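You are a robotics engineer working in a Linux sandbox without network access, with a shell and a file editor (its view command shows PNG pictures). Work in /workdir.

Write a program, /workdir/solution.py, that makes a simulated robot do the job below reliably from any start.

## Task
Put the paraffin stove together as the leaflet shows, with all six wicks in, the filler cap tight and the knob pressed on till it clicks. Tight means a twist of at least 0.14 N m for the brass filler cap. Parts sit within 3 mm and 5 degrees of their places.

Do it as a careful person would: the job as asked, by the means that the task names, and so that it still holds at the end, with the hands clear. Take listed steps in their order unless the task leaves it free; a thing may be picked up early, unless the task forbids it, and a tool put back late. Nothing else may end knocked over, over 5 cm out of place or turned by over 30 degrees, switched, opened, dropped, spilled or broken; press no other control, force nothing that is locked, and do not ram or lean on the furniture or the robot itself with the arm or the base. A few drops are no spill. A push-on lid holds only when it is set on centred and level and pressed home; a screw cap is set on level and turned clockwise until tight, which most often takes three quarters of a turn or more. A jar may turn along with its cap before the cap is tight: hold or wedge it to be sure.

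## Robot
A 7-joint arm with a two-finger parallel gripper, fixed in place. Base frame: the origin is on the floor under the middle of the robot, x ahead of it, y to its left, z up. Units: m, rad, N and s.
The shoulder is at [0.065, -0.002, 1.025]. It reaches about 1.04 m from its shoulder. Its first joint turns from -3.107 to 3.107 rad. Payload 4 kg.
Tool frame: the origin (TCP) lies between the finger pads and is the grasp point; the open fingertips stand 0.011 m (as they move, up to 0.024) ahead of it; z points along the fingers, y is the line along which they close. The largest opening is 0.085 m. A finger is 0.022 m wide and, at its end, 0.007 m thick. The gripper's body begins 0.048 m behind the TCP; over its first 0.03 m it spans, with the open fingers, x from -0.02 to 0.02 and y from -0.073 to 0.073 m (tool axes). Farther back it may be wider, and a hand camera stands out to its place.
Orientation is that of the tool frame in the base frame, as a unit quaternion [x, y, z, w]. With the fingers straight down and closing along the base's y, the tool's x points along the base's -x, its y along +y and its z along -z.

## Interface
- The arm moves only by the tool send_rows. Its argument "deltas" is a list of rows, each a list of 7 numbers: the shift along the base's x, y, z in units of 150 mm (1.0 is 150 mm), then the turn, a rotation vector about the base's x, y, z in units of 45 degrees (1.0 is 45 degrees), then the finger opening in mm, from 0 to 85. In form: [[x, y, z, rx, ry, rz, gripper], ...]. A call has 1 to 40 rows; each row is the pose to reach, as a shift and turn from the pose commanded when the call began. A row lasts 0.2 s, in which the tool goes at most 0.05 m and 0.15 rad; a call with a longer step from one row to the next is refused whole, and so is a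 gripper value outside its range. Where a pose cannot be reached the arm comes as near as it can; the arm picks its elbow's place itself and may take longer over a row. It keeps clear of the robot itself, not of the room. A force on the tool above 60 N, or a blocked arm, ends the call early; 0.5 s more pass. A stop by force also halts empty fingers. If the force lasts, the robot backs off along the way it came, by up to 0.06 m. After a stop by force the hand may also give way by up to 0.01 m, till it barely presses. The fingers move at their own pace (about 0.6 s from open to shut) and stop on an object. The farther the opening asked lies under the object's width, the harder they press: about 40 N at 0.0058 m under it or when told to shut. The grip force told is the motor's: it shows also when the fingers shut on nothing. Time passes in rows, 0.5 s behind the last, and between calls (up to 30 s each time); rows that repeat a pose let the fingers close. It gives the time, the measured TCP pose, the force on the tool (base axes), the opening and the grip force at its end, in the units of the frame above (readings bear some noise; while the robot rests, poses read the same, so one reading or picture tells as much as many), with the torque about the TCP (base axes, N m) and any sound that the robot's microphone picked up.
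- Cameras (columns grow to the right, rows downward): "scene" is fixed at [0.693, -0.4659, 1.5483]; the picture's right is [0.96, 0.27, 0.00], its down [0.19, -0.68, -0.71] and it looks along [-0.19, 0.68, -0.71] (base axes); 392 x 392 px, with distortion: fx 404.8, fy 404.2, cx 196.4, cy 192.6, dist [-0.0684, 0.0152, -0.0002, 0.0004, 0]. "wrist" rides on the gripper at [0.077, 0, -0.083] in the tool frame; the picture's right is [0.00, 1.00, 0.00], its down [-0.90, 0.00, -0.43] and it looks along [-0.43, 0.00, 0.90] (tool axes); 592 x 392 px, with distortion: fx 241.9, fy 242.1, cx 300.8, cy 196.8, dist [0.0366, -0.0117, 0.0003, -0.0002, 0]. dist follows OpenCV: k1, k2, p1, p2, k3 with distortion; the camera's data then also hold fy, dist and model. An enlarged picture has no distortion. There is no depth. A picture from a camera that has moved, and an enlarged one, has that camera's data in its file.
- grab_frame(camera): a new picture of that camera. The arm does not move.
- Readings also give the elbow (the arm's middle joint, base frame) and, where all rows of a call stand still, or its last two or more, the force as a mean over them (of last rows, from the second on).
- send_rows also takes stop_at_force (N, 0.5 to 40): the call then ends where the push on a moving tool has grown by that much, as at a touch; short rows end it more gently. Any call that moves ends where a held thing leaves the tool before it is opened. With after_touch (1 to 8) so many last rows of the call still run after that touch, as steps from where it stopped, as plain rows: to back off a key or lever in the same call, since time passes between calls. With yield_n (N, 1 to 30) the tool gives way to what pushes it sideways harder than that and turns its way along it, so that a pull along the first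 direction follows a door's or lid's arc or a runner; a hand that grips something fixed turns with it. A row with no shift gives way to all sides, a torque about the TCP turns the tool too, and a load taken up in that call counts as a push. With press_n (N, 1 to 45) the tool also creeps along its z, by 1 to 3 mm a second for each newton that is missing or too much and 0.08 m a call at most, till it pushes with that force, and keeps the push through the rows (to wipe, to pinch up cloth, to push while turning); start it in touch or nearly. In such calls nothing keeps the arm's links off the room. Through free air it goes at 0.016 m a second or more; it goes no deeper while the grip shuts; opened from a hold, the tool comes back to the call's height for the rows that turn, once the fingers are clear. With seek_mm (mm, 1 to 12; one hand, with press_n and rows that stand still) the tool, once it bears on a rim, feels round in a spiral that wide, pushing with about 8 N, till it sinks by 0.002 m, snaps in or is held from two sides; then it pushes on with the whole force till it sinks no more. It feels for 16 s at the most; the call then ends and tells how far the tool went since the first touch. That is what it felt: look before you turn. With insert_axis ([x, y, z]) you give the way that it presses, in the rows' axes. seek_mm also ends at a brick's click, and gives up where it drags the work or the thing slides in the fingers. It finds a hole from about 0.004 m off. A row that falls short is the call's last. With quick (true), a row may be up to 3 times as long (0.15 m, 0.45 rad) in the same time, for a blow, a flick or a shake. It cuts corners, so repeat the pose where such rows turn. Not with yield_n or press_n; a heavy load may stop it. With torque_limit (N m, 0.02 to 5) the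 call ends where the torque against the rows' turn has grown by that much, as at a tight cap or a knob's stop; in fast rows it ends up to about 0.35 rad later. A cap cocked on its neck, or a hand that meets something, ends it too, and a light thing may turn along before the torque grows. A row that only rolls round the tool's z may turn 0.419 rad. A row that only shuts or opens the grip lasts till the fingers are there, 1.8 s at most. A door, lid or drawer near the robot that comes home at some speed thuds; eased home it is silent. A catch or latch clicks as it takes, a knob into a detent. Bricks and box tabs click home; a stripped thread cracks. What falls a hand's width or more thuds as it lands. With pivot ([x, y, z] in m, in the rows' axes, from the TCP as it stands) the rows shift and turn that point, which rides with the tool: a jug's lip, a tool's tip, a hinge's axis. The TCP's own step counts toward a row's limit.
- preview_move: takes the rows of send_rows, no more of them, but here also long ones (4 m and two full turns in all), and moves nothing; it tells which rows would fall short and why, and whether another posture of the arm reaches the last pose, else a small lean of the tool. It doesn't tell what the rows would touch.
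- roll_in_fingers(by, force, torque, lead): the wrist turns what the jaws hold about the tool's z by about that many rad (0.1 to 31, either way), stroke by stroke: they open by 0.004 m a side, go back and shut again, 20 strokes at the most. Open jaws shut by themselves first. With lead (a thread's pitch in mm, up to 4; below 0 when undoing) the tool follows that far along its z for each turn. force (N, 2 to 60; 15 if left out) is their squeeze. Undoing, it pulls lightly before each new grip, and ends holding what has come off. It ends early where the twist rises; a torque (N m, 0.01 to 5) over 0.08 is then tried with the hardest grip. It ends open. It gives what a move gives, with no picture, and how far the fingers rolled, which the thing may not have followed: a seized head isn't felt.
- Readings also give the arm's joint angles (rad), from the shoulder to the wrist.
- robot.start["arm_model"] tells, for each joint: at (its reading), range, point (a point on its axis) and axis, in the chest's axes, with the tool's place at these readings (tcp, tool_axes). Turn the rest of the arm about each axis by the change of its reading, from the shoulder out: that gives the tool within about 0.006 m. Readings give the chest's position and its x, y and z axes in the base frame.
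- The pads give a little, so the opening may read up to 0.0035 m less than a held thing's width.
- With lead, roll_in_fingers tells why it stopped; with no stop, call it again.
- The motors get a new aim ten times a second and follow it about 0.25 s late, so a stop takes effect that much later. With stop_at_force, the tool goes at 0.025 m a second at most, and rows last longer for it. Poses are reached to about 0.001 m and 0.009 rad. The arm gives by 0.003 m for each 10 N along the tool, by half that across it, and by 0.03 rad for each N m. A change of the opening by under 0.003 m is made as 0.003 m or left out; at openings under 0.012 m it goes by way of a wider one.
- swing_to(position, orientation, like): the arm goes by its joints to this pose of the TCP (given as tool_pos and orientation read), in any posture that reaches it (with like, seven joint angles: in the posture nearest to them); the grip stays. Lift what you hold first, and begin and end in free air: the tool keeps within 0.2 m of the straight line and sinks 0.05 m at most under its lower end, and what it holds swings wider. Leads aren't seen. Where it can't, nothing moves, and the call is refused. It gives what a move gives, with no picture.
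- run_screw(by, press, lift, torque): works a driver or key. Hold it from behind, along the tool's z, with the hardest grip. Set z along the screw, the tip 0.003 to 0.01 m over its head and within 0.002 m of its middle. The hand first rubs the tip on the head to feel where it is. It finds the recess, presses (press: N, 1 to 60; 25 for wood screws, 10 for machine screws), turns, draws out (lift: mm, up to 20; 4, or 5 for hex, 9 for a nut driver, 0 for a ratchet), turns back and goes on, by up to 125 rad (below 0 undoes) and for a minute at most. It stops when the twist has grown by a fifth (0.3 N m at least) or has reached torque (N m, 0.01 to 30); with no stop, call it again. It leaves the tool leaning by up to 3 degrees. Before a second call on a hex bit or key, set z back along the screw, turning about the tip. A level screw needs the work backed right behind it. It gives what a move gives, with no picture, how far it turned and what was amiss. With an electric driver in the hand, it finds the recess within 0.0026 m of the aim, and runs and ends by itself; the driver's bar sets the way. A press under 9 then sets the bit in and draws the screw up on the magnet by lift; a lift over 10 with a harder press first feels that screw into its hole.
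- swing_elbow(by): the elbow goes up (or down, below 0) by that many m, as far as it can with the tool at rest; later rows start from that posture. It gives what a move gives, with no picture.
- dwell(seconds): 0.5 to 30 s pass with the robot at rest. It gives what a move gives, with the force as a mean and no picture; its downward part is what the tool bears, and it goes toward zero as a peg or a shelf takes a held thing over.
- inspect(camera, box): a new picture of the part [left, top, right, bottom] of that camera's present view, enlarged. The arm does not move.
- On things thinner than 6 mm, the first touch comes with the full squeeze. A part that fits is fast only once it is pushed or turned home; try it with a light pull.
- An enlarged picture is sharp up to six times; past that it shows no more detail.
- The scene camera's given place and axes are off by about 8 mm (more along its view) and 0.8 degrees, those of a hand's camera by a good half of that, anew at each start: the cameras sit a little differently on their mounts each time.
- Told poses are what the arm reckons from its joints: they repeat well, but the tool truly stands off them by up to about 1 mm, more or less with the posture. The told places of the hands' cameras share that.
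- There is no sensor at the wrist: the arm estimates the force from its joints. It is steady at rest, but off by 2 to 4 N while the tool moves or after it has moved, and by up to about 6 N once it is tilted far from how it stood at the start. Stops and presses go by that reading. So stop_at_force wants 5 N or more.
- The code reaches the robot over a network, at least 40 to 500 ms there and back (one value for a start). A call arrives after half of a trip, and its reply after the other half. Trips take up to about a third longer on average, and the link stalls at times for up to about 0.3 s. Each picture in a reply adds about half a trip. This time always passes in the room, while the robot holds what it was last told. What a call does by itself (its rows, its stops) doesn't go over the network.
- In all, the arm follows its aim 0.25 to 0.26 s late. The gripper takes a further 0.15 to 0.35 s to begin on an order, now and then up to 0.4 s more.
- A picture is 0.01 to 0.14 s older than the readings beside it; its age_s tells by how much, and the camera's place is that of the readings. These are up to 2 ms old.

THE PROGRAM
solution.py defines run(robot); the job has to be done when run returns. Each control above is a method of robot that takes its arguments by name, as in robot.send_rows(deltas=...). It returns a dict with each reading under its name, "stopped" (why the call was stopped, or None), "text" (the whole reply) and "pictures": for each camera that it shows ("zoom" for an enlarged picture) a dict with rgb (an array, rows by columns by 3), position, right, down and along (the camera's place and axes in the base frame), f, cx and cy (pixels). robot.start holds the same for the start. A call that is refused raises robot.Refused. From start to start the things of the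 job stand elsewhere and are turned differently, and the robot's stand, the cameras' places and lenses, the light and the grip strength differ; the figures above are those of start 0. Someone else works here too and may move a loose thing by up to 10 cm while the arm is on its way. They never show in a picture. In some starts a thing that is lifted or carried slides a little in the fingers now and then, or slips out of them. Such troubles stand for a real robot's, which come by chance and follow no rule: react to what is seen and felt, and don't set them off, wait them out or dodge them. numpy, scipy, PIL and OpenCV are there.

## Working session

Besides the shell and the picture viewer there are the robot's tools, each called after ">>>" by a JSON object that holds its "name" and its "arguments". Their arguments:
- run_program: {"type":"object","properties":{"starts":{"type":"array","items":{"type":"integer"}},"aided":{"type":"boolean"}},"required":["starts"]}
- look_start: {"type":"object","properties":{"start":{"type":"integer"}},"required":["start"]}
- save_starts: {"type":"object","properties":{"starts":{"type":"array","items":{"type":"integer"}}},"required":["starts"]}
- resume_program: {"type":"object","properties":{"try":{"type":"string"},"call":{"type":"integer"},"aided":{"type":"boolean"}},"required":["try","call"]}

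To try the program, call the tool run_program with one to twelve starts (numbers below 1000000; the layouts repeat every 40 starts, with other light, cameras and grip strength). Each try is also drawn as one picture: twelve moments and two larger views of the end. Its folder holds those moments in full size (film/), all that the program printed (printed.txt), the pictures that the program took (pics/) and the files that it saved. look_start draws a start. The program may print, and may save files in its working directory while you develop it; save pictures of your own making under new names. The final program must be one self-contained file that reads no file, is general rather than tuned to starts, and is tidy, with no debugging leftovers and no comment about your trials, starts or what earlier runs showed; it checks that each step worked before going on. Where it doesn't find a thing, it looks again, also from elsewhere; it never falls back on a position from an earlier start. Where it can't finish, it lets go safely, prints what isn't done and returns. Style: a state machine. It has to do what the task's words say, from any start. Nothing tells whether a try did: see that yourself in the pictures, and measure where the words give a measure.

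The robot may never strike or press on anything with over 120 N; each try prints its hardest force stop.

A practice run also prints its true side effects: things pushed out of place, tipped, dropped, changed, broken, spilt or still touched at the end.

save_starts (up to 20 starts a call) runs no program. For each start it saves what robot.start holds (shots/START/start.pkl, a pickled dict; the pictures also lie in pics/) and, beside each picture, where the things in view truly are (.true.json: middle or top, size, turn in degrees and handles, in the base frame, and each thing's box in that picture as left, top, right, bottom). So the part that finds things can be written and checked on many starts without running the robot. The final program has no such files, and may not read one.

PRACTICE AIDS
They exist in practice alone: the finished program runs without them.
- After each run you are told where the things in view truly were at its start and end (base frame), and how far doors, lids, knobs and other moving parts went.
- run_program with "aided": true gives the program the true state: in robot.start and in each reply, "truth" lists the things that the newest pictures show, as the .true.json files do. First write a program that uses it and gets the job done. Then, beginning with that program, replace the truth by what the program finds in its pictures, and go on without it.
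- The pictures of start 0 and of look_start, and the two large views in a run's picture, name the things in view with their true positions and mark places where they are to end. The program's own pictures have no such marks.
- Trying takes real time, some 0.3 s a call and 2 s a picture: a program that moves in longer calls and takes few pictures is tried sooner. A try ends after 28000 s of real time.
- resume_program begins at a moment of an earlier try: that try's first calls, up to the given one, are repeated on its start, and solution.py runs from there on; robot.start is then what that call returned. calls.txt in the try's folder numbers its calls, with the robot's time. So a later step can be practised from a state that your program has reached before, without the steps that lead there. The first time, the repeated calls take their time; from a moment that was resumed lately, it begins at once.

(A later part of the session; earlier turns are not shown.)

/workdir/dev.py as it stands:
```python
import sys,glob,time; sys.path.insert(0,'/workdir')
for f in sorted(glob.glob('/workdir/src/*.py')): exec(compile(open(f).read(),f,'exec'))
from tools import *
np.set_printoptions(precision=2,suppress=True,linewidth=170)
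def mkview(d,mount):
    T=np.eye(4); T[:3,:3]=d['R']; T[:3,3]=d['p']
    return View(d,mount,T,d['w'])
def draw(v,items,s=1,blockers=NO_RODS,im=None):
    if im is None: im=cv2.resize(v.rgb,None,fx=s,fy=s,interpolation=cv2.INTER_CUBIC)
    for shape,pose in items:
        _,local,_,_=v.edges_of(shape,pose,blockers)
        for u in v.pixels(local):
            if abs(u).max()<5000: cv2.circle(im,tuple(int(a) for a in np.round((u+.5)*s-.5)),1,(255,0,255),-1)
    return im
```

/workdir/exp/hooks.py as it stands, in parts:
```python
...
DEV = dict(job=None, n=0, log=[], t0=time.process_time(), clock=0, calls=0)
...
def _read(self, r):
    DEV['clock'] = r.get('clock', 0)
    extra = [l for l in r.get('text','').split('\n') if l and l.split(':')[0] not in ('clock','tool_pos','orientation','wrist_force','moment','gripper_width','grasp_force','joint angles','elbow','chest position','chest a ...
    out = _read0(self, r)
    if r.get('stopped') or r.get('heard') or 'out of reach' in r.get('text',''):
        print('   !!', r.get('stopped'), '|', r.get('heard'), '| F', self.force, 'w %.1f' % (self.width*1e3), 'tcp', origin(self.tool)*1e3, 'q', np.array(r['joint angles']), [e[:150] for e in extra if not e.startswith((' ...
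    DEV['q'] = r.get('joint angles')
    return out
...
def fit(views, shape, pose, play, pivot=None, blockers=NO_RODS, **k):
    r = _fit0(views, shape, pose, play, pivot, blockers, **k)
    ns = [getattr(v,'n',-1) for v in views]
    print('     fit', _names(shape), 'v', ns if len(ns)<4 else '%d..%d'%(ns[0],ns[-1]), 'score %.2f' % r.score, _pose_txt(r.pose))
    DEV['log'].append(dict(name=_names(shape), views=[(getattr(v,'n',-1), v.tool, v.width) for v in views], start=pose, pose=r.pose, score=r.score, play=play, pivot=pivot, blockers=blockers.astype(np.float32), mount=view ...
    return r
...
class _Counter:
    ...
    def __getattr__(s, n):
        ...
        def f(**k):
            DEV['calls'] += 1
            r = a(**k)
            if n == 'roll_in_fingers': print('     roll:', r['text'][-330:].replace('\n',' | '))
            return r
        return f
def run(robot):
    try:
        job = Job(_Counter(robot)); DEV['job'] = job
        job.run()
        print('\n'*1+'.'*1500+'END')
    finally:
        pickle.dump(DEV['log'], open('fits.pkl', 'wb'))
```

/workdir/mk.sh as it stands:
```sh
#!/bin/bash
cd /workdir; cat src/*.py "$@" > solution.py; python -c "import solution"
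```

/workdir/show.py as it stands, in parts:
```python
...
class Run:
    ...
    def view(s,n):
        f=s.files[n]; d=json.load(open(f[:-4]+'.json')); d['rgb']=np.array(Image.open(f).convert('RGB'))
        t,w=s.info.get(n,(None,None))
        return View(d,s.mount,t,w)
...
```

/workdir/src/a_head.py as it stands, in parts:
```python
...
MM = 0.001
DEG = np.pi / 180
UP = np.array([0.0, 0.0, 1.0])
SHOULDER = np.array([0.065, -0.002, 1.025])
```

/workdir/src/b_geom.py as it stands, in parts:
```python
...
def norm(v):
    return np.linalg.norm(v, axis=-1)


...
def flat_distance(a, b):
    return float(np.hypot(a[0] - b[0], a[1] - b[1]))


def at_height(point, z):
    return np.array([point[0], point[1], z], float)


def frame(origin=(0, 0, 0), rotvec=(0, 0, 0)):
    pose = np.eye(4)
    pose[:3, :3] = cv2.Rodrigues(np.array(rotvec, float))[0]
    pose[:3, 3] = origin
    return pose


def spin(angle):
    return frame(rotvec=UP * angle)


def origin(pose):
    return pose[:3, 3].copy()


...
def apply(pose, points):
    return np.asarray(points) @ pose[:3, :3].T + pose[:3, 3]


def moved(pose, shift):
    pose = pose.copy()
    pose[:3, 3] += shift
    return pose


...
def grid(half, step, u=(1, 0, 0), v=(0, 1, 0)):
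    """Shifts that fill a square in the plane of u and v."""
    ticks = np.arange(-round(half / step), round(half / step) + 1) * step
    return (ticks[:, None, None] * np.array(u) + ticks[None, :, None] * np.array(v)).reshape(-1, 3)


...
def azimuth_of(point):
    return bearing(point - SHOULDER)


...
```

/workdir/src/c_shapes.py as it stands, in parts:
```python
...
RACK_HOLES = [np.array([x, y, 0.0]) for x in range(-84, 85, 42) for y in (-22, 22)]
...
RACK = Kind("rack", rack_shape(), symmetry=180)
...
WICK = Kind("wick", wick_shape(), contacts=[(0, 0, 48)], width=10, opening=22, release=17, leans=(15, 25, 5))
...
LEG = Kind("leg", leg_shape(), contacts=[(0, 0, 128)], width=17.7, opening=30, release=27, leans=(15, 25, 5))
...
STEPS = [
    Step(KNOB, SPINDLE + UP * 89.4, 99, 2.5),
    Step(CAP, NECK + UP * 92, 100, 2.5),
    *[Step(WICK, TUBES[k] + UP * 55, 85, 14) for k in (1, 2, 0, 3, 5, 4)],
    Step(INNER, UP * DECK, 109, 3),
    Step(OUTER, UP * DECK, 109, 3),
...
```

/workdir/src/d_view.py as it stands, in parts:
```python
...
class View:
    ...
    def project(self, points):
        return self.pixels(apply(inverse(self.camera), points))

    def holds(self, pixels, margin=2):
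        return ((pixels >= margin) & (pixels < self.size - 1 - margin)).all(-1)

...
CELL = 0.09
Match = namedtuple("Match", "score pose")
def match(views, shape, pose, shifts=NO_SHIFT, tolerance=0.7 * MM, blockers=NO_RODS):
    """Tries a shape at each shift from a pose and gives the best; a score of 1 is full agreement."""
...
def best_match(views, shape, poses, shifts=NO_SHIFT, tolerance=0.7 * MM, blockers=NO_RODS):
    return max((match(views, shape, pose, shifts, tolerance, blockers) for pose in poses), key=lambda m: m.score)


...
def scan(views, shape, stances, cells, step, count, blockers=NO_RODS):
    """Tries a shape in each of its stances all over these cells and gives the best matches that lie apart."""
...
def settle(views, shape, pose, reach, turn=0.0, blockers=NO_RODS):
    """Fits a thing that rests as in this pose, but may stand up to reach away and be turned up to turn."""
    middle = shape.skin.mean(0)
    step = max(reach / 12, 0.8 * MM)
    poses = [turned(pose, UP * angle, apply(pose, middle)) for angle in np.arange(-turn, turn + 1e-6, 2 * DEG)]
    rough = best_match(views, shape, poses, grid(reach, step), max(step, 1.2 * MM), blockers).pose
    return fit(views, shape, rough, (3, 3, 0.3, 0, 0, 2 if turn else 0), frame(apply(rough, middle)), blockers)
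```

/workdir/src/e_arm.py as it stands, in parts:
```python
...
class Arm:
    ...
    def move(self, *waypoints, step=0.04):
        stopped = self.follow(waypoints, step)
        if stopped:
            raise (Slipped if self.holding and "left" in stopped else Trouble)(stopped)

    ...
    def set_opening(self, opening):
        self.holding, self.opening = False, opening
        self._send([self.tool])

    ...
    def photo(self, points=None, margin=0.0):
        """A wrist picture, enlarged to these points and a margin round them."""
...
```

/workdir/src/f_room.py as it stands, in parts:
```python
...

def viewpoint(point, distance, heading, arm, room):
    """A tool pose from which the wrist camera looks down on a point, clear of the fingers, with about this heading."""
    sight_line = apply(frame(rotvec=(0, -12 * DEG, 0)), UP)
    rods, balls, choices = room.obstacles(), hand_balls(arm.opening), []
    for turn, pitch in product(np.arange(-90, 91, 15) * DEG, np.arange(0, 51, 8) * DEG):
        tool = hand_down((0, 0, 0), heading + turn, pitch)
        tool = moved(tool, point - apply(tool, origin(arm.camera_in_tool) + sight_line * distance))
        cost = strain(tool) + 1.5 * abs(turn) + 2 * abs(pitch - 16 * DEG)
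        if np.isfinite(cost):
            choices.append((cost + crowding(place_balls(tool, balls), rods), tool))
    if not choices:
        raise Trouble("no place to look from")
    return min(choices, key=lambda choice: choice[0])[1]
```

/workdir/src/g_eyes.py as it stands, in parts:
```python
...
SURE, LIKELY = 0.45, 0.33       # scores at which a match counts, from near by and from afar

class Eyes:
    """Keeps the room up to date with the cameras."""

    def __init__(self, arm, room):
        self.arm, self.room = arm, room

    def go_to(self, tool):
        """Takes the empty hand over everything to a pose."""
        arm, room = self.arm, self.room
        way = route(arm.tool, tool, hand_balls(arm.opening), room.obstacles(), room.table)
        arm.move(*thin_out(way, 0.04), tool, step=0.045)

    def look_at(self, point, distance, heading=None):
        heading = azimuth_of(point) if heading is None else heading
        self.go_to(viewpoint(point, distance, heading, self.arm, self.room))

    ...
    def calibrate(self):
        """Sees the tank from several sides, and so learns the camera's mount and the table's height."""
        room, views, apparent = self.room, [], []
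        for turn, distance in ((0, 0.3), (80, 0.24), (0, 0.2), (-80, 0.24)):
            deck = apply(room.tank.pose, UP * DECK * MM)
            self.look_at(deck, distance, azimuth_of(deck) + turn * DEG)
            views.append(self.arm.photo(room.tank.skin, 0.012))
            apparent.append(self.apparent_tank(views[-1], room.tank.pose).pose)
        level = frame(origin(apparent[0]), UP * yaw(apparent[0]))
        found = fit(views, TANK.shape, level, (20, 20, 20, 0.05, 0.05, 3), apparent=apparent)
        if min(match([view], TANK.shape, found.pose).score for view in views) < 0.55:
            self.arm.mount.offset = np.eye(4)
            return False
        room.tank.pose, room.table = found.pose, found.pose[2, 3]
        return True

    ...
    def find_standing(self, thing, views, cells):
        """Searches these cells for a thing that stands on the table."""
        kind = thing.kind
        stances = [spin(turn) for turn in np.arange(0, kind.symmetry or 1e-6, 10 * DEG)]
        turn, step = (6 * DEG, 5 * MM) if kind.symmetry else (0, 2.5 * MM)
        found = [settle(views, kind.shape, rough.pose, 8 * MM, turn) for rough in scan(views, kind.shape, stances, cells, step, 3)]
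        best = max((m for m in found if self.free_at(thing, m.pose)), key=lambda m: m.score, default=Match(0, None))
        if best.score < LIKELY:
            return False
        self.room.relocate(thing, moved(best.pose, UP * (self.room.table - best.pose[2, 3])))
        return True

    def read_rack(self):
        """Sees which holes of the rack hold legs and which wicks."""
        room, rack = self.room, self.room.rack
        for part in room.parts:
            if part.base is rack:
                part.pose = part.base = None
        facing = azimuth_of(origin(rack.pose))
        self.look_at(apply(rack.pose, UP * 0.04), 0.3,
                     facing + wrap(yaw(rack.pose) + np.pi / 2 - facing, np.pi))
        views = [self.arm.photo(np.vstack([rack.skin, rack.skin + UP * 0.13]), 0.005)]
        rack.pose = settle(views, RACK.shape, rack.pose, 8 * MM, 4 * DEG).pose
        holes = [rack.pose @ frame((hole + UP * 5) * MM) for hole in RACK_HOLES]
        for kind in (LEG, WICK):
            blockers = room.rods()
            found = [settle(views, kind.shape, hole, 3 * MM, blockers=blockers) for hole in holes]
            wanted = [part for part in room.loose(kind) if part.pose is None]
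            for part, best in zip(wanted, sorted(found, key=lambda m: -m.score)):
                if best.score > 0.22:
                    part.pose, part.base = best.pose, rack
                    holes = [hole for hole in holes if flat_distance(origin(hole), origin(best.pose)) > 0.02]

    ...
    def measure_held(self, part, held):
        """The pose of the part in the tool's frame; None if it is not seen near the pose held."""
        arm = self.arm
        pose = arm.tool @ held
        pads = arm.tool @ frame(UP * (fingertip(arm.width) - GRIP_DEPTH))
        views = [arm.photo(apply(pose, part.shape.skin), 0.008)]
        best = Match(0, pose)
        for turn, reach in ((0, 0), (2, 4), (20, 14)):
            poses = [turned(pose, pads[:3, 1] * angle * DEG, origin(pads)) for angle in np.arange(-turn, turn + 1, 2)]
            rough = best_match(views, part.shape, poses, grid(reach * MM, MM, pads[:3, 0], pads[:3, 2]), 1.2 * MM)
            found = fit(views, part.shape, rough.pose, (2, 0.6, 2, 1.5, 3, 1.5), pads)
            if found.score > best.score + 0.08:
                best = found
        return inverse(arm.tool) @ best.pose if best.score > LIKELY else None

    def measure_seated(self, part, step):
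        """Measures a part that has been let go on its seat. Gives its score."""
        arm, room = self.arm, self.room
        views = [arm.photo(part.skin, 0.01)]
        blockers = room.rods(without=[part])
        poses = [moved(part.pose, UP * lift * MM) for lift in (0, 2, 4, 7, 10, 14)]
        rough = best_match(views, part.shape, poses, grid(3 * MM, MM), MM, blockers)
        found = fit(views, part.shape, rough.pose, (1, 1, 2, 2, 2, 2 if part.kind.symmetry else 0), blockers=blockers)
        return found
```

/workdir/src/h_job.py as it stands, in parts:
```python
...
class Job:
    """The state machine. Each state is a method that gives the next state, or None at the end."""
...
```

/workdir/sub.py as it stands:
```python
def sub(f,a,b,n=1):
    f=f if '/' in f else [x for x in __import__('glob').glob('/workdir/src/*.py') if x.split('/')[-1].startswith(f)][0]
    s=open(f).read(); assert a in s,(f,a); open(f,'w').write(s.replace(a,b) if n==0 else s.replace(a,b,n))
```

View /workdir/tmp/show.png

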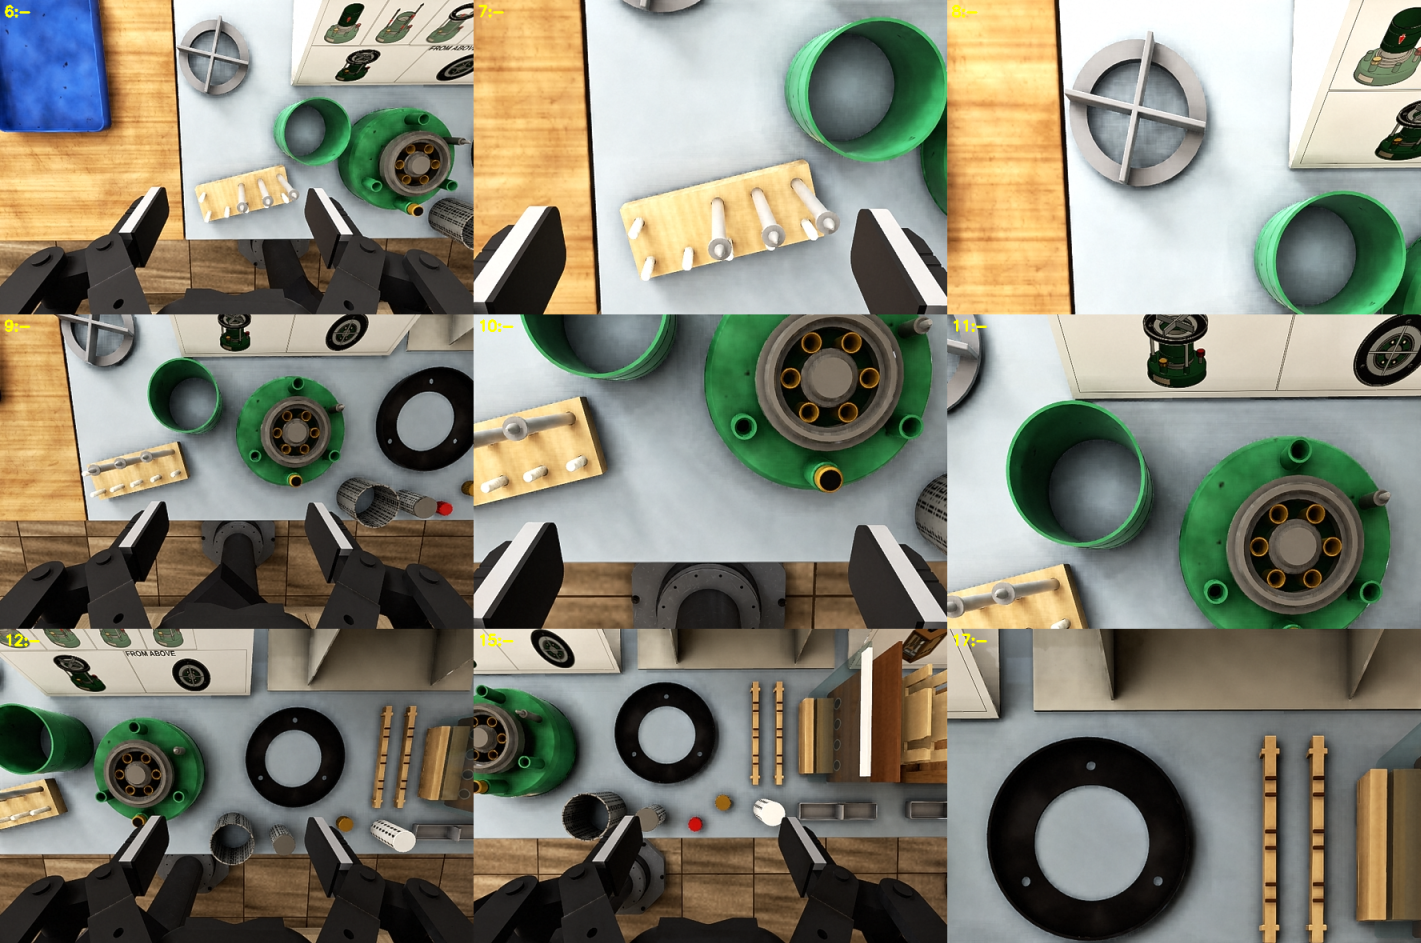

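```bash
cd /workdir && python - <<'EOF'
from sub import sub
sub('g_','''        found = [settle(views, kind.shape, rough.pose, 8 * MM, turn) for rough in scan(views, kind.shape, stances, cells, step, 3)]
        best = max(''','''        found = [settle(views, kind.shape, rough.pose, 8 * MM, turn) for rough in scan(views, kind.shape, stances, cells, step, 6 if kind is RACK else 3)]
        if kind is RACK:
            found = [Match(min(m.score + 0.1, max(best_match(views, k.shape, rack_holes(m.pose), grid(2 * MM, MM)).score for k in (WICK, LEG)) + 0.1), m.pose) for m in found]
        best = max(''')
sub('g_','''        holes = [rack.pose @ frame((hole + UP * 5) * MM) for hole in RACK_HOLES]
''','''        holes = rack_holes(rack.pose)
''')
sub('g_','''class Eyes:''','''def rack_holes(pose):
    return [pose @ frame((hole + UP * 5) * MM) for hole in RACK_HOLES]


class Eyes:''')
sub('g_','''        poses = [moved(part.pose, UP * lift * MM) for lift in (0, 2, 4, 7, 10, 14)]
        rough = best_match(views, part.shape, poses, grid(3 * MM, MM), MM, blockers)
        found = fit(views, part.shape, rough.pose, (1, 1, 2, 2, 2, 2 if part.kind.symmetry else 0), blockers=blockers)''','''        rough = match(views, part.shape, part.pose, grid(4 * MM, MM), MM, blockers)
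        found = fit(views, part.shape, rough.pose, (1, 1, 0.2, 1, 1, 2 if part.kind.symmetry else 0), blockers=blockers)''')
sub('/workdir/exp/hooks.py',"        print('\\n'*1+'.'*1500+'END')\n","")
sub('/workdir/exp/hooks.py',"print('   !!', r.get('stopped'), '|'","print('   !!', (r.get('stopped') or '').replace('the force on the tool changed by as much as was asked; the commanded pose now lies on the row\\'s line, as far along as the tool got','TOUCH'), '|'")
EOF
cat > t7.py <<'EOF'
from show import *
R=Run('015'); views=[R.view(n) for n in (7,8,10,11,13,14,16,17)]
z=R.log[8]['pose'][2,3]
cells=[c for c in grid(0.7,CELL)+[.513,.357,z] if flat_distance(c,SHOULDER)<1 and any(v.holds(v.project(c),-40) for v in views)]
t=time.time()
for r in scan(views,RACK.shape,[spin(a) for a in np.arange(0,180,10)*DEG],cells,5*MM,6):
    m=settle(views,RACK.shape,r.pose,8*MM,6*DEG)
    print(round(r.score,2),round(m.score,2),origin(m.pose),[round(best_match(views,k.shape,rack_holes(m.pose),grid(2*MM,MM)).score,2) for k in (WICK,LEG)])
print(time.time()-t)
EOF
python t7.py; ./mk.sh exp/hooks.py
```

```text
0.7 0.45 [0.23 0.53 0.74] [np.float64(0.34), np.float64(0.45)]
0.59 0.57 [ 0.99 -0.06  0.74] [np.float64(0.0), np.float64(0.07)]
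0.59 0.41 [0.34 0.12 0.74] [np.float64(0.0), np.float64(0.07)]
0.58 0.56 [0.15 0.78 0.74] [np.float64(0.05), np.float64(0.08)]
0.57 0.54 [0.21 0.84 0.74] [np.float64(0.1), np.float64(0.03)]
0.57 0.29 [ 0.46 -0.02  0.74] [np.float64(0.08), np.float64(0.17)]
8.242429256439209
```

>>> {"name": "run_program", "arguments": {"starts": [9,3,2], "aided": true}}

```text
start 9: the program ran to its end; ended at 88 s after 35 calls; force stops 0; side effects: none; picture: runs/016_start9/film.png
truly, at the start (base frame, m): stove tank middle [0.513, 0.357, 0.79], turned -45.0 degrees; cotton wick middle [0.15, 0.55, 0.772], turned -31.0 degrees; cotton wick middle [0.186, 0.529, 0.772], turned -31.0 degrees; cotton wick middle [0.222, 0.507, 0.772], turned -31.0 degrees; cotton wick middle [0.258, 0.485, 0.772], turned -31.0 degrees; cotton wick middle [0.172, 0.588, 0.772], turned -31.0 degrees; stove leg middle [0.244, 0.545, 0.818], turned -31.0 degrees; stove leg middle [0.28, 0.523, 0.818], turned -31.0 degrees; stove leg middle [0.316, 0.501, 0.818], turned -31.0 degrees; inner burner sleeve middle [0.602, 0.059, 0.77], turned 116.0 degrees; outer burner sleeve middle [0.531, 0.14, 0.775], turned 48.0 degrees; green chimney middle [0.419, 0.535, 0.787], turned -45.0 degrees; black top ring middle [0.742, 0.163, 0.748], turned -45.0 degrees; pan support middle [0.392, 0.769, 0.755], turned 122.0 degrees; brass filler cap middle [0.725, -0.026, 0.748], turned -64.0 degrees; red wick knob middle [0.651, -0.017, 0.749], turned 7.0 degrees
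truly, at the end (base frame, m): stove tank middle [0.513, 0.357, 0.79], turned -45.0 degrees; cotton wick middle [0.15, 0.55, 0.772], turned -31.0 degrees; cotton wick middle [0.186, 0.529, 0.772], turned -31.0 degrees; cotton wick middle [0.222, 0.507, 0.772], turned -31.0 degrees; cotton wick middle [0.258, 0.485, 0.772], turned -31.0 degrees; cotton wick middle [0.172, 0.588, 0.772], turned -31.0 degrees; stove leg middle [0.244, 0.545, 0.818], turned -31.0 degrees; stove leg middle [0.28, 0.523, 0.818], turned -31.0 degrees; stove leg middle [0.316, 0.501, 0.818], turned -31.0 degrees; inner burner sleeve middle [0.602, 0.059, 0.77], turned 116.0 degrees; outer burner sleeve middle [0.531, 0.14, 0.775], turned 48.0 degrees; green chimney middle [0.419, 0.535, 0.787], turned -45.0 degrees; black top ring middle [0.742, 0.163, 0.748], turned -45.0 degrees; pan support middle [0.392, 0.769, 0.755], turned 122.0 degrees; brass filler cap middle [0.725, -0.026, 0.748], turned -64.0 degrees; red wick knob middle [0.651, -0.017, 0.749], turned 7.0 degrees
ing v 7..17 score 0.49 (742.7 163.0 -0.0) tilt 0.0 yaw 21.9
     fit top ring v 7..17 score 0.58 (742.6 163.1 -0.0) tilt 0.0 yaw 74.5
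     fit top ring v 7..17 score 0.49 (742.7 163.0 -0.0) tilt 0.0 yaw -2.1
     fit pan support v 7..17 score 0.78 (394.3 770.6 0.0) tilt 0.0 yaw 31.5
     fit pan support v 7..17 score 0.64 (394.3 770.7 0.0) tilt 0.0 yaw 33.3
     fit pan support v 7..17 score 0.60 (394.4 770.7 0.0) tilt 0.0 yaw 26.1
     fit rack v 7..17 score 0.53 (233.4 528.6 0.0) tilt 0.0 yaw 149.4
     fit rack v 7..17 score 0.40 (148.8 316.2 -0.0) tilt 0.0 yaw 44.2
     fit rack v 7..17 score 0.60 (987.2 -58.9 0.0) tilt 0.0 yaw 44.2
     fit rack v 7..17 score 0.55 (152.7 781.9 0.0) tilt 0.0 yaw 134.4
     fit rack v 7..17 score 0.50 (213.4 834.6 0.0) tilt 0.0 yaw 134.4
     fit rack v 7..17 score 0.40 (148.8 316.2 -0.0) tilt 0.0 yaw 44.2
     fit rack v [18] score 0.70 (233.9 526.8 0.0) tilt 0.0 yaw 148.4
     fit leg v [18] score 0.52 (316.9 501.5 5.0) tilt 0.0 yaw 148.4
     fit leg v [18] score 0.11 (293.4 466.9 5.0) tilt 0.0 yaw 148.4
     fit leg v [18] score 0.38 (281.1 523.7 5.0) tilt 0.0 yaw 148.4
     fit leg v [18] score 0.09 (258.5 488.1 5.0) tilt 0.0 yaw 148.4
     fit leg v [18] score 0.32 (245.5 545.3 5.0) tilt 0.0 yaw 148.4
     fit leg v [18] score 0.09 (221.6 504.3 5.0) tilt 0.0 yaw 148.4
     fit leg v [18] score 0.04 (209.1 564.8 5.0) tilt 0.0 yaw 148.4
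     fit leg v [18] score 0.10 (183.3 531.4 5.0) tilt 0.0 yaw 148.4
     fit leg v [18] score 0.11 (173.4 588.6 5.0) tilt 0.0 yaw 148.4
     fit leg v [18] score 0.10 (147.3 553.8 5.0) tilt 0.0 yaw 148.4
     fit wick v [18] score 0.45 (293.9 464.5 5.0) tilt 0.0 yaw 148.4
     fit wick v [18] score 0.57 (259.0 486.2 5.0) tilt 0.0 yaw 148.4
     fit wick v [18] score 0.55 (222.5 508.3 5.0) tilt 0.0 yaw 148.4
     fit wick v [18] score 0.02 (206.1 570.2 5.0) tilt 0.0 yaw 148.4
     fit wick v [18] score 0.48 (186.2 530.7 5.0) tilt 0.0 yaw 148.4
     fit wick v [18] score 0.30 (175.1 590.1 5.0) tilt 0.0 yaw 148.4
     fit wick v [18] score 0.38 (150.3 552.6 5.0) tilt 0.0 yaw 148.4
>> choose_part  t=77 cpu=34 call=31
>> approach knob t=77 cpu=34 call=31
     grip cost 0.06 rel 1 pitch 10 (652.1 -13.4 0.0) tilt 0.0 yaw 0.0
     fit knob v [19] score 0.70 (651.1 -15.5 0.0) tilt 0.0 yaw 0.0
>> take_hold knob t=84 cpu=34 call=33
   !! stopped in row 8: TOUCH | None | F [ 1.8 -0.8 -1.8] w 41.7 tcp [648.6 -15.6 763.9] q [ 0.1  0.9  0.2  1.5 -0.3  0.6  0.3] []
take_hold: the hand met something

start 3: the program ran to its end; ended at 224 s after 99 calls; force stops 0; side effects: ps wick4 is still touched; picture: runs/016_start3/film.png
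truly, at the start (base frame, m): stove tank middle [0.371, 0.357, 0.79], turned -45.0 degrees; cotton wick middle [0.04, 0.564, 0.772], turned -50.0 degrees; cotton wick middle [0.067, 0.532, 0.772], turned -50.0 degrees; cotton wick middle [0.094, 0.5, 0.772], turned -50.0 degrees; cotton wick middle [0.121, 0.468, 0.772], turned -50.0 degrees; cotton wick middle [0.147, 0.435, 0.772], turned -50.0 degrees; cotton wick middle [0.074, 0.593, 0.772], turned -50.0 degrees; stove leg middle [0.127, 0.528, 0.818], turned -50.0 degrees; stove leg middle [0.154, 0.496, 0.818], turned -50.0 degrees; stove leg middle [0.181, 0.464, 0.818], turned -50.0 degrees; inner burner sleeve middle [0.47, 0.078, 0.77], turned -51.0 degrees; outer burner sleeve middle [0.399, 0.149, 0.775], turned -42.0 degrees; green chimney middle [0.285, 0.532, 0.787], turned -47.0 degrees; black top ring middle [0.601, 0.163, 0.748], turned -45.0 degrees; pan support middle [0.189, 0.682, 0.755], turned -164.0 degrees; brass filler cap middle [0.507, 0.294, 0.748], turned -37.0 degrees
truly, at the end (base frame, m): stove tank middle [0.372, 0.353, 0.79], turned -47.0 degrees; cotton wick middle [0.04, 0.564, 0.772], turned -50.0 degrees; cotton wick middle [0.067, 0.532, 0.772], turned -50.0 degrees; cotton wick middle [0.094, 0.5, 0.772], turned -50.0 degrees; cotton wick middle [0.121, 0.468, 0.772], turned -50.0 degrees; cotton wick middle [0.403, 0.36, 0.859], turned -105.0 degrees; cotton wick middle [0.074, 0.593, 0.772], turned -50.0 degrees; stove leg middle [0.127, 0.528, 0.818], turned -50.0 degrees; stove leg middle [0.154, 0.496, 0.818], turned -50.0 degrees; stove leg middle [0.181, 0.464, 0.818], turned -50.0 degrees; inner burner sleeve middle [0.47, 0.078, 0.77], turned -51.0 degrees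; outer burner sleeve middle [0.399, 0.149, 0.775], turned -42.0 degrees; green chimney middle [0.285, 0.532, 0.787], turned -47.0 degrees; black top ring middle [0.601, 0.163, 0.748], turned -45.0 degrees; pan support middle [0.189, 0.682, 0.755], turned -164.0 degrees; brass filler cap middle [0.31, 0.296, 0.837], turned -100.0 degrees
-0.2) tilt 0.0 yaw -45.5
>> measure_both filler cap t=131 cpu=37 call=72
     fit filler cap v [31] score 0.74 (311.7 297.0 104.7) tilt 0.9 yaw -60.1
     fit filler cap v [31] score 0.75 (311.7 297.3 105.2) tilt 0.7 yaw -60.1
     fit filler cap v [31] score 0.68 (312.4 298.0 110.8) tilt 16.1 yaw -59.6
     fit stove v [32, 33] score 0.76 (371.7 356.3 -0.0) tilt 0.0 yaw -45.5
     fit tank v [32, 33] score 0.76 (371.7 356.3 -0.1) tilt 0.0 yaw -45.5
>> lower filler cap t=131 cpu=37 call=75
   !! stopped in row 5: TOUCH | None | F [-1.2 -1.1  2.4] w 31.1 tcp [308.5 294.2 856.8] q [ 0.6  0.4 -0.4  2.2  0.4  0.4 -0.5] []
>> let_go filler cap t=134 cpu=37 call=76
>> check_seat filler cap t=136 cpu=37 call=78
     fit filler cap v [34] score 0.76 (311.5 297.1 92.0) tilt 0.6 yaw -60.1
>> tighten_cap filler cap t=136 cpu=37 call=79
     roll:  | gripper_width: 0.0462 | grasp_force: 0.0 | joint angles: [1.264, 0.496, 0.552, 1.995, -0.375, 0.757, -1.81] | elbow: [0.1268, 0.191, 1.393] | chest position: [-0.0, -0.0, 1.0248] | chest axes: [[1.0, 0.0, 0.0], [0.0, 1.0, 0.0], [0.0, 0.0, 1.0]] | fingers rolled: 12.147 | strokes: 6 | stopped: the twist at the wrist rose to the torque asked for
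   !! the twist at the wrist rose to the torque asked for | None | F [-0.8 -2.2 -1.4] w 46.2 tcp [310.1 296.6 852.6] q [ 1.3  0.5  0.6  2.  -0.4  0.8 -1.8] ['fingers rolled: 12.147', 'strokes: 6']
     fit filler cap v [35] score 0.81 (310.2 297.3 88.0) tilt 0.7 yaw -60.1
>> choose_part filler cap t=203 cpu=38 call=86
>> approach wick t=203 cpu=38 call=86
     grip cost 0.96 rel -10 pitch 15 (148.0 435.2 5.0) tilt 0.0 yaw 129.6
     fit wick v [36] score 0.70 (148.1 435.6 5.0) tilt 0.0 yaw 129.6
>> take_hold wick t=211 cpu=38 call=88
>> carry wick t=216 cpu=38 call=91
>> line_up wick t=221 cpu=38 call=93
>> measure_both wick t=221 cpu=38 call=93
     fit wick v [37] score 0.25 (403.8 364.8 105.9) tilt 1.1 yaw 74.4
     fit wick v [37] score 0.36 (403.5 364.7 104.4) tilt 2.8 yaw 74.4
     fit wick v [37] score 0.36 (400.3 363.6 92.1) tilt 5.7 yaw 74.6
     fit stove v [38, 39] score 0.68 (372.4 353.5 -0.1) tilt 0.0 yaw -47.3
     fit tank v [38, 39] score 0.71 (372.4 353.5 -0.2) tilt 0.0 yaw -47.3
>> measure_both wick t=224 cpu=38 call=98
     fit wick v [40] score 0.32 (404.7 360.8 89.8) tilt 0.5 yaw 74.4
     fit wick v [40] score 0.36 (403.7 360.4 85.6) tilt 3.0 yaw 74.4
     fit wick v [40] score 0.39 (400.8 359.8 86.3) tilt 9.2 yaw 74.7
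line_up: the part is not seen in the hand

start 2: the program ran to its end; ended at 93 s after 38 calls; force stops 0; side effects: none; picture: runs/016_start2/film.png
truly, at the start (base frame, m): stove tank middle [0.583, 0.428, 0.79], turned -45.0 degrees; cotton wick middle [0.224, 0.607, 0.772], turned -46.0 degrees; cotton wick middle [0.254, 0.577, 0.772], turned -46.0 degrees; cotton wick middle [0.283, 0.547, 0.772], turned -46.0 degrees; cotton wick middle [0.312, 0.517, 0.772], turned -46.0 degrees; cotton wick middle [0.341, 0.487, 0.772], turned -46.0 degrees; cotton wick middle [0.256, 0.638, 0.772], turned -46.0 degrees; stove leg middle [0.314, 0.578, 0.818], turned -46.0 degrees; stove leg middle [0.344, 0.548, 0.818], turned -46.0 degrees; stove leg middle [0.373, 0.517, 0.818], turned -46.0 degrees; inner burner sleeve middle [0.671, 0.146, 0.77], turned -22.0 degrees; outer burner sleeve middle [0.619, 0.231, 0.775], turned -45.0 degrees; green chimney middle [0.499, 0.613, 0.787], turned -47.0 degrees; black top ring middle [0.842, 0.205, 0.748], turned -52.0 degrees; pan support middle [0.45, 0.807, 0.755], turned -159.0 degrees; brass filler cap middle [0.713, 0.083, 0.748], turned 53.0 degrees
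truly, at the end (base frame, m): stove tank middle [0.583, 0.428, 0.79], turned -45.0 degrees; cotton wick middle [0.224, 0.607, 0.772], turned -46.0 degrees; cotton wick middle [0.254, 0.577, 0.772], turned -46.0 degrees; cotton wick middle [0.283, 0.547, 0.772], turned -46.0 degrees; cotton wick middle [0.312, 0.517, 0.772], turned -46.0 degrees; cotton wick middle [0.341, 0.487, 0.772], turned -46.0 degrees; cotton wick middle [0.256, 0.638, 0.772], turned -46.0 degrees; stove leg middle [0.314, 0.578, 0.818], turned -46.0 degrees; stove leg middle [0.344, 0.548, 0.818], turned -46.0 degrees; stove leg middle [0.373, 0.517, 0.818], turned -46.0 degrees; inner burner sleeve middle [0.671, 0.146, 0.77], turned -22.0 degrees; outer burner sleeve middle [0.619, 0.231, 0.775], turned -45.0 degrees; green chimney middle [0.499, 0.613, 0.787], turned -47.0 degrees; black top ring middle [0.842, 0.205, 0.748], turned -52.0 degrees; pan support middle [0.45, 0.807, 0.755], turned -159.0 degrees; brass filler cap middle [0.713, 0.083, 0.748], turned 53.0 degrees
(842.4 203.6 -0.1) tilt 0.0 yaw 104.1
     fit top ring v 7..17 score 0.58 (842.4 203.7 -0.1) tilt 0.0 yaw 79.8
     fit pan support v 7..17 score 0.71 (450.8 806.8 -0.0) tilt 0.0 yaw 21.2
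     fit pan support v 7..17 score 0.59 (450.7 806.7 -0.0) tilt 0.0 yaw 24.8
     fit pan support v 7..17 score 0.56 (450.8 806.7 -0.0) tilt 0.0 yaw 16.2
     fit rack v 7..17 score 0.54 (300.8 560.3 0.0) tilt 0.0 yaw 134.5
     fit rack v 7..17 score 0.54 (300.0 559.6 0.0) tilt 0.0 yaw 133.9
     fit rack v 7..17 score 0.54 (1059.4 14.2 0.0) tilt 0.0 yaw 45.4
     fit rack v 7..17 score 0.56 (222.9 841.8 0.0) tilt 0.0 yaw 135.4
     fit rack v 7..17 score 0.52 (219.8 844.9 0.0) tilt 0.0 yaw 135.3
     fit rack v 7..17 score 0.50 (1046.2 -3.3 -0.0) tilt 0.0 yaw 45.3
     fit rack v [18] score 0.61 (299.8 561.0 0.0) tilt 0.0 yaw 134.7
     fit leg v [18] score 0.51 (374.7 517.4 5.0) tilt 0.0 yaw 134.7
     fit leg v [18] score 0.14 (341.3 486.6 5.0) tilt 0.0 yaw 134.7
     fit leg v [18] score 0.41 (345.1 547.3 5.0) tilt 0.0 yaw 134.7
     fit leg v [18] score 0.11 (315.0 517.9 5.0) tilt 0.0 yaw 134.7
     fit leg v [18] score 0.27 (315.8 577.0 5.0) tilt 0.0 yaw 134.7
     fit leg v [18] score 0.09 (280.6 542.2 5.0) tilt 0.0 yaw 134.7
     fit leg v [18] score 0.02 (289.2 603.5 5.0) tilt 0.0 yaw 134.7
     fit leg v [18] score 0.08 (252.1 579.3 5.0) tilt 0.0 yaw 134.7
     fit leg v [18] score 0.08 (256.3 636.4 5.0) tilt 0.0 yaw 134.7
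     fit leg v [18] score 0.11 (225.2 604.6 5.0) tilt 0.0 yaw 134.7
     fit wick v [18] score 0.41 (344.0 486.1 5.0) tilt 0.0 yaw 134.7
     fit wick v [18] score 0.51 (315.0 515.9 5.0) tilt 0.0 yaw 134.7
     fit wick v [18] score 0.59 (284.2 546.3 5.0) tilt 0.0 yaw 134.7
     fit wick v [18] score 0.00 (282.7 609.3 5.0) tilt 0.0 yaw 134.7
     fit wick v [18] score 0.43 (254.3 576.6 5.0) tilt 0.0 yaw 134.7
     fit wick v [18] score 0.20 (257.1 637.6 5.0) tilt 0.0 yaw 134.7
     fit wick v [18] score 0.30 (224.0 607.1 5.0) tilt 0.0 yaw 134.7
>> choose_part  t=74 cpu=32 call=31
>> approach knob t=74 cpu=32 call=31
     grip cost 0.77 rel 30 pitch 20 (776.5 6.5 0.0) tilt 0.0 yaw 0.0
     fit knob v [19] score 0.68 (776.2 6.8 0.0) tilt 0.0 yaw 0.0
>> take_hold knob t=82 cpu=33 call=33
>> carry knob t=87 cpu=33 call=36
   !! stopped in row 20: the held thing left the tool; the commanded pose is now the measured one | None | F [-2.2 -0.9 -0.4] w 0.0 tcp [684.6 317.1 864.6] q [ 0.6  0.9  0.3  1.2 -0.4  0.8  0.3] []
carry: the fingers are empty
```

```bash
cd /workdir; ls runs | tail -4; for r in runs/016_*; do echo $r; tail -5 $r/printed.txt | cut -c1-200; done
```

```text
015_start9
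016_start2
016_start3
016_start9
runs/016_start2
     fit knob v [19] score 0.68 (776.2 6.8 0.0) tilt 0.0 yaw 0.0
>> take_hold knob t=82 cpu=33 call=33
>> carry knob t=87 cpu=33 call=36
   !! stopped in row 20: the held thing left the tool; the commanded pose is now the measured one | None | F [-2.2 -0.9 -0.4] w 0.0 tcp [684.6 317.1 864.6] q [ 0.6  0.9  0.3  1.2 -0.4  0.8  0.3] []
carry: the fingers are empty
runs/016_start3
>> measure_both wick t=224 cpu=38 call=98
     fit wick v [40] score 0.32 (404.7 360.8 89.8) tilt 0.5 yaw 74.4
     fit wick v [40] score 0.36 (403.7 360.4 85.6) tilt 3.0 yaw 74.4
     fit wick v [40] score 0.39 (400.8 359.8 86.3) tilt 9.2 yaw 74.7
line_up: the part is not seen in the hand
runs/016_start9
     grip cost 0.06 rel 1 pitch 10 (652.1 -13.4 0.0) tilt 0.0 yaw 0.0
     fit knob v [19] score 0.70 (651.1 -15.5 0.0) tilt 0.0 yaw 0.0
>> take_hold knob t=84 cpu=34 call=33
   !! stopped in row 8: TOUCH | None | F [ 1.8 -0.8 -1.8] w 41.7 tcp [648.6 -15.6 763.9] q [ 0.1  0.9  0.2  1.5 -0.3  0.6  0.3] []
take_hold: the hand met something
```

```bash
cd /workdir && grep -h "v 2..5" runs/01[456]_*/printed.txt; tail -5 runs/016_start9/calls.txt; python show.py 016_start3 36 37:0 37:1 40:0 40:2 39
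```

```text
     fit tank v 2..5 score 0.83 (513.7 357.9 2.1) tilt 0.0 yaw -45.5
     fit tank v 2..5 score 0.84 (513.7 357.9 -4.1) tilt 0.0 yaw -45.6
     fit tank v 2..5 score 0.80 (584.5 426.7 -3.6) tilt 0.0 yaw -44.6
     fit tank v 2..5 score 0.81 (372.0 357.5 -4.0) tilt 0.0 yaw -45.3
     fit tank v 2..5 score 0.82 (513.7 357.8 -8.5) tilt 0.0 yaw -45.5
31 77.0 s inspect
32 84.0 s send_rows
33 84.1 s inspect
34 85.2 s send_rows
35 87.6 s send_rows
```

View /workdir/tmp/show.png

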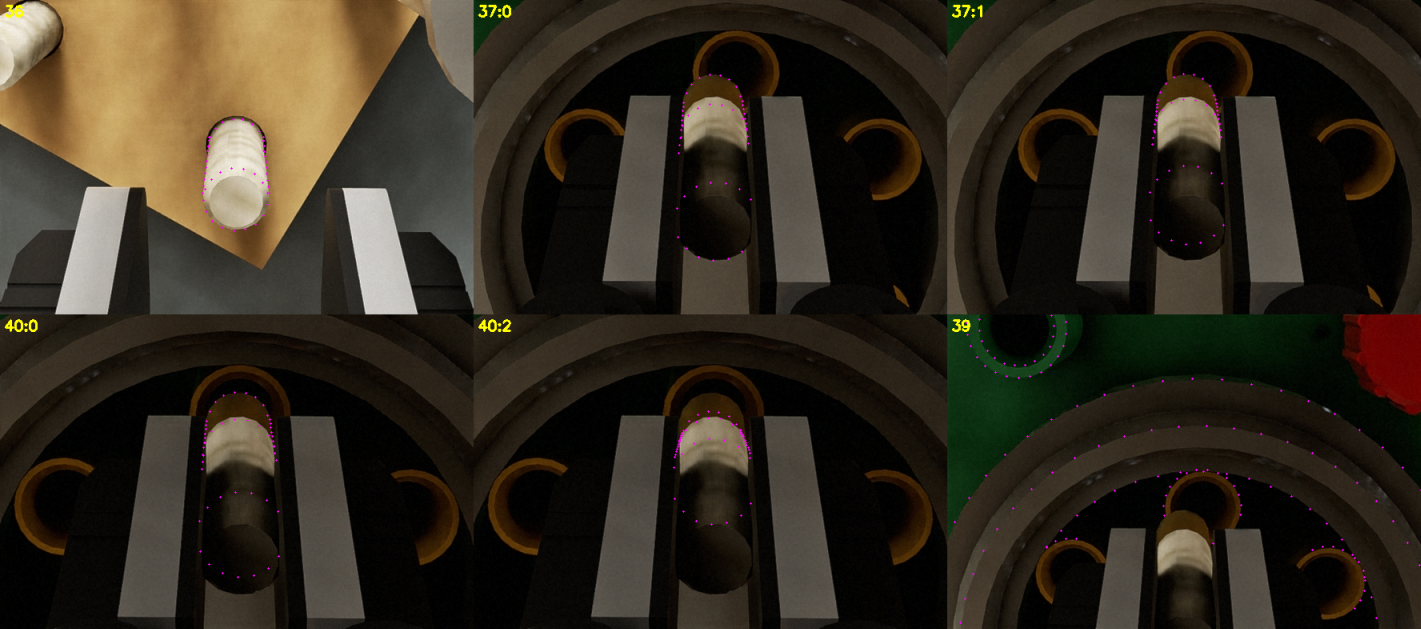

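View /workdir/runs/016_start2/film.png

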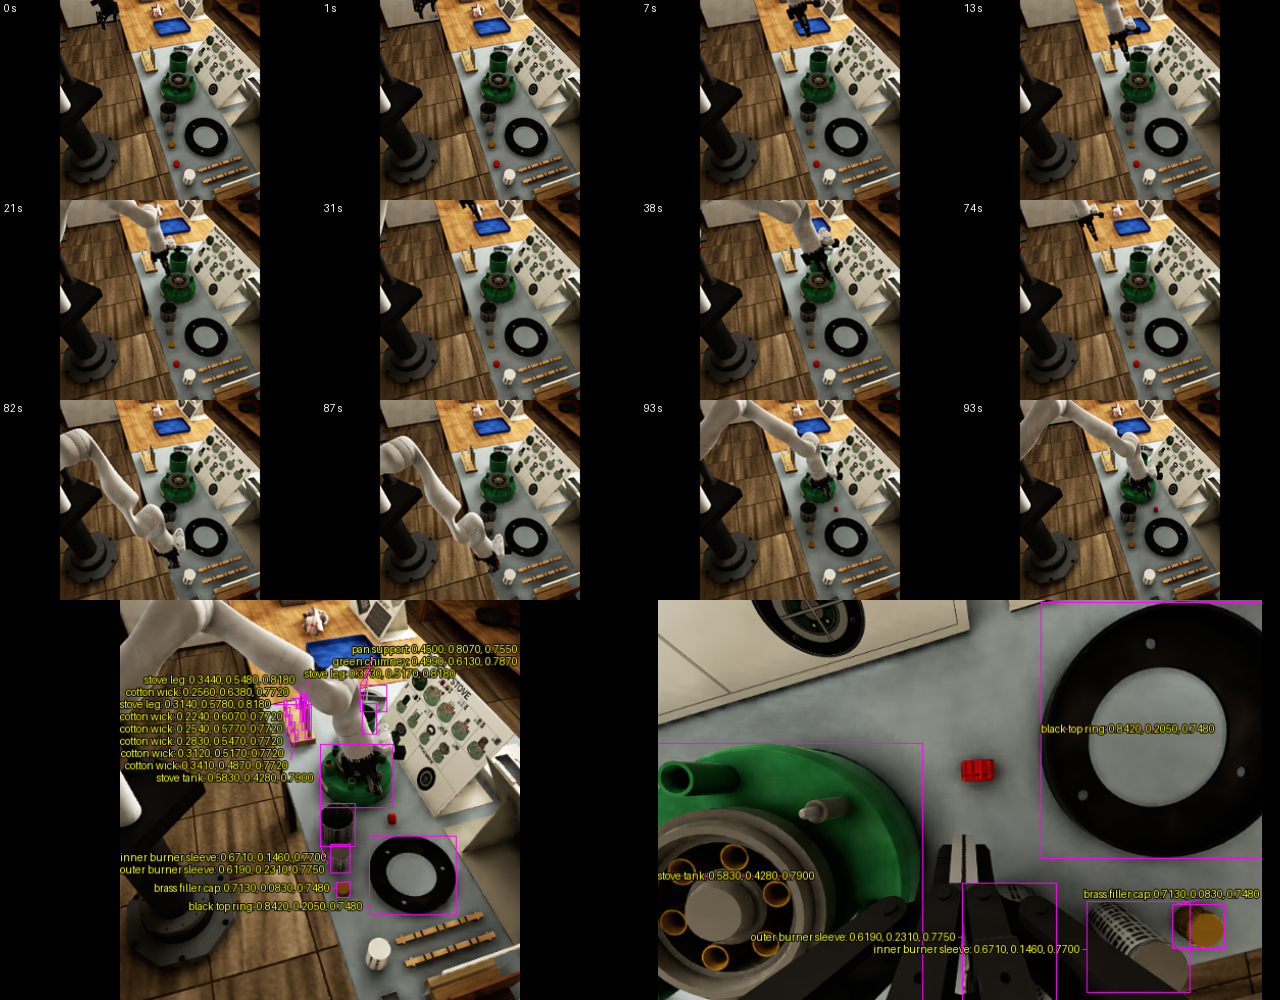

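```bash
cd /workdir && python - <<'EOF'
from sub import sub
sub('f_','def viewpoint(point, distance, heading, arm, room):','def viewpoint(point, distance, heading, arm, room, slant=16 * DEG):')
sub('f_','2 * abs(pitch - 16 * DEG)','3 * abs(pitch - slant)')
sub('g_','''    def look_at(self, point, distance, heading=None):
        heading = azimuth_of(point) if heading is None else heading
        self.go_to(viewpoint(point, distance, heading, self.arm, self.room))''','''    def look_at(self, point, distance, heading=None, slant=16 * DEG):
        heading = azimuth_of(point) if heading is None else heading
        self.go_to(viewpoint(point, distance, heading, self.arm, self.room, slant))''')
sub('g_','''        for turn, distance in ((0, 0.3), (80, 0.24), (0, 0.2), (-80, 0.24)):''','''        for turn, distance, slant in ((0, 0.3, 48), (75, 0.26, 40), (0, 0.2, 0), (-75, 0.26, 40)):''')
sub('g_','azimuth_of(deck) + turn * DEG)','azimuth_of(deck) + turn * DEG, slant * DEG)')
sub('g_','''if best.score > LIKELY else None''','''if best.score > 0.15 else None''')
sub('g_','''if found.score > best.score + 0.08:''','''if found.score > best.score + 0.08 or not turn:''')
sub('g_','''if best.score > 0.22:''','''if best.score > 0.18:''')
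sub('/workdir/exp/hooks.py',"            if n == 'roll_in_fingers'","""            if r.get('truth') is not None: DEV['truth'] = r['truth']
            if n == 'roll_in_fingers'""")
sub('/workdir/exp/hooks.py',"def run(robot):","""TN = {'knob':'red wick knob','filler cap':'brass filler cap','wick':'cotton wick','inner sleeve':'inner burner sleeve','outer sleeve':'outer burner sleeve','chimney':'green chimney','leg':'stove leg','top ring':'black top ring','pan support':'pan support','tank':'stove tank'}
HH = {'knob':18,'filler cap':17,'wick':54,'inner sleeve':60,'outer sleeve':70,'chimney':95,'leg':147,'top ring':16.6,'pan support':31,'tank':100}
def _true(kind, pose):
    T = DEV.get('truth') or []
    T = T.get('things', []) if isinstance(T, dict) else T
    c = apply(pose, UP * HH[kind.name] / 2e3)
    L = [t for t in T if t['name'] == TN[kind.name]]
    if not L: return 'no truth'
    t = min(L, key=lambda t: norm(t['centre'] - c))
    return 'true-est %s tilt %s yaw %s ft %s' % ((t['centre'] - c) * 1e3, t['tilt'], t['yaw'], t['foot_top_z'])
_mh0 = Eyes.measure_held
def _mh(self, part, held):
    r = _mh0(self, part, held)
    print('     HELD prior:', _true(part.kind, self.arm.tool @ held), 'w %.1f' % (self.arm.width*1e3), '| post:', _true(part.kind, self.arm.tool @ r)[:28] if r is not None else None)
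    return r
Eyes.measure_held = _mh
def _run(self):
    state = self.find_tank
    while state:
        try: state = state()
        except (Trouble, self.robot.Refused) as t:
            print('TROUBLE', state.__name__, self.step and self.step.kind.name, t)
            if self.part is None: return
            p = origin(self.arm.tool); self.robot.dwell(seconds=1.5); self.arm.set_opening(self.part.kind.release); self.arm.move(moved(self.arm.tool, UP*.05))
            self.room.held = []; self.room.parts.remove(self.part); STEPS[:] = [s for s in STEPS if s is not self.step]
            self.eyes.look_at(at_height(p, self.room.table), .36); self.arm.photo(); print('  after:', _true(self.part.kind, frame(p)), 'from', p*1e3)
            self.failures = 0; self.part = None
            state = self.choose_part
Job.run = _run
def run(robot):""")
sub('/workdir/exp/hooks.py',"            if n == 'roll_in_fingers': print('     roll:', r['text'][-330:].replace('\\n',' | '))\n","")
sub('/workdir/exp/hooks.py',"open('fits.pkl', 'wb'))","open('fits.pkl', 'wb'))\n        print(' ' * 3000)")
EOF
./mk.sh exp/hooks.py
```

```text
(no output)
```

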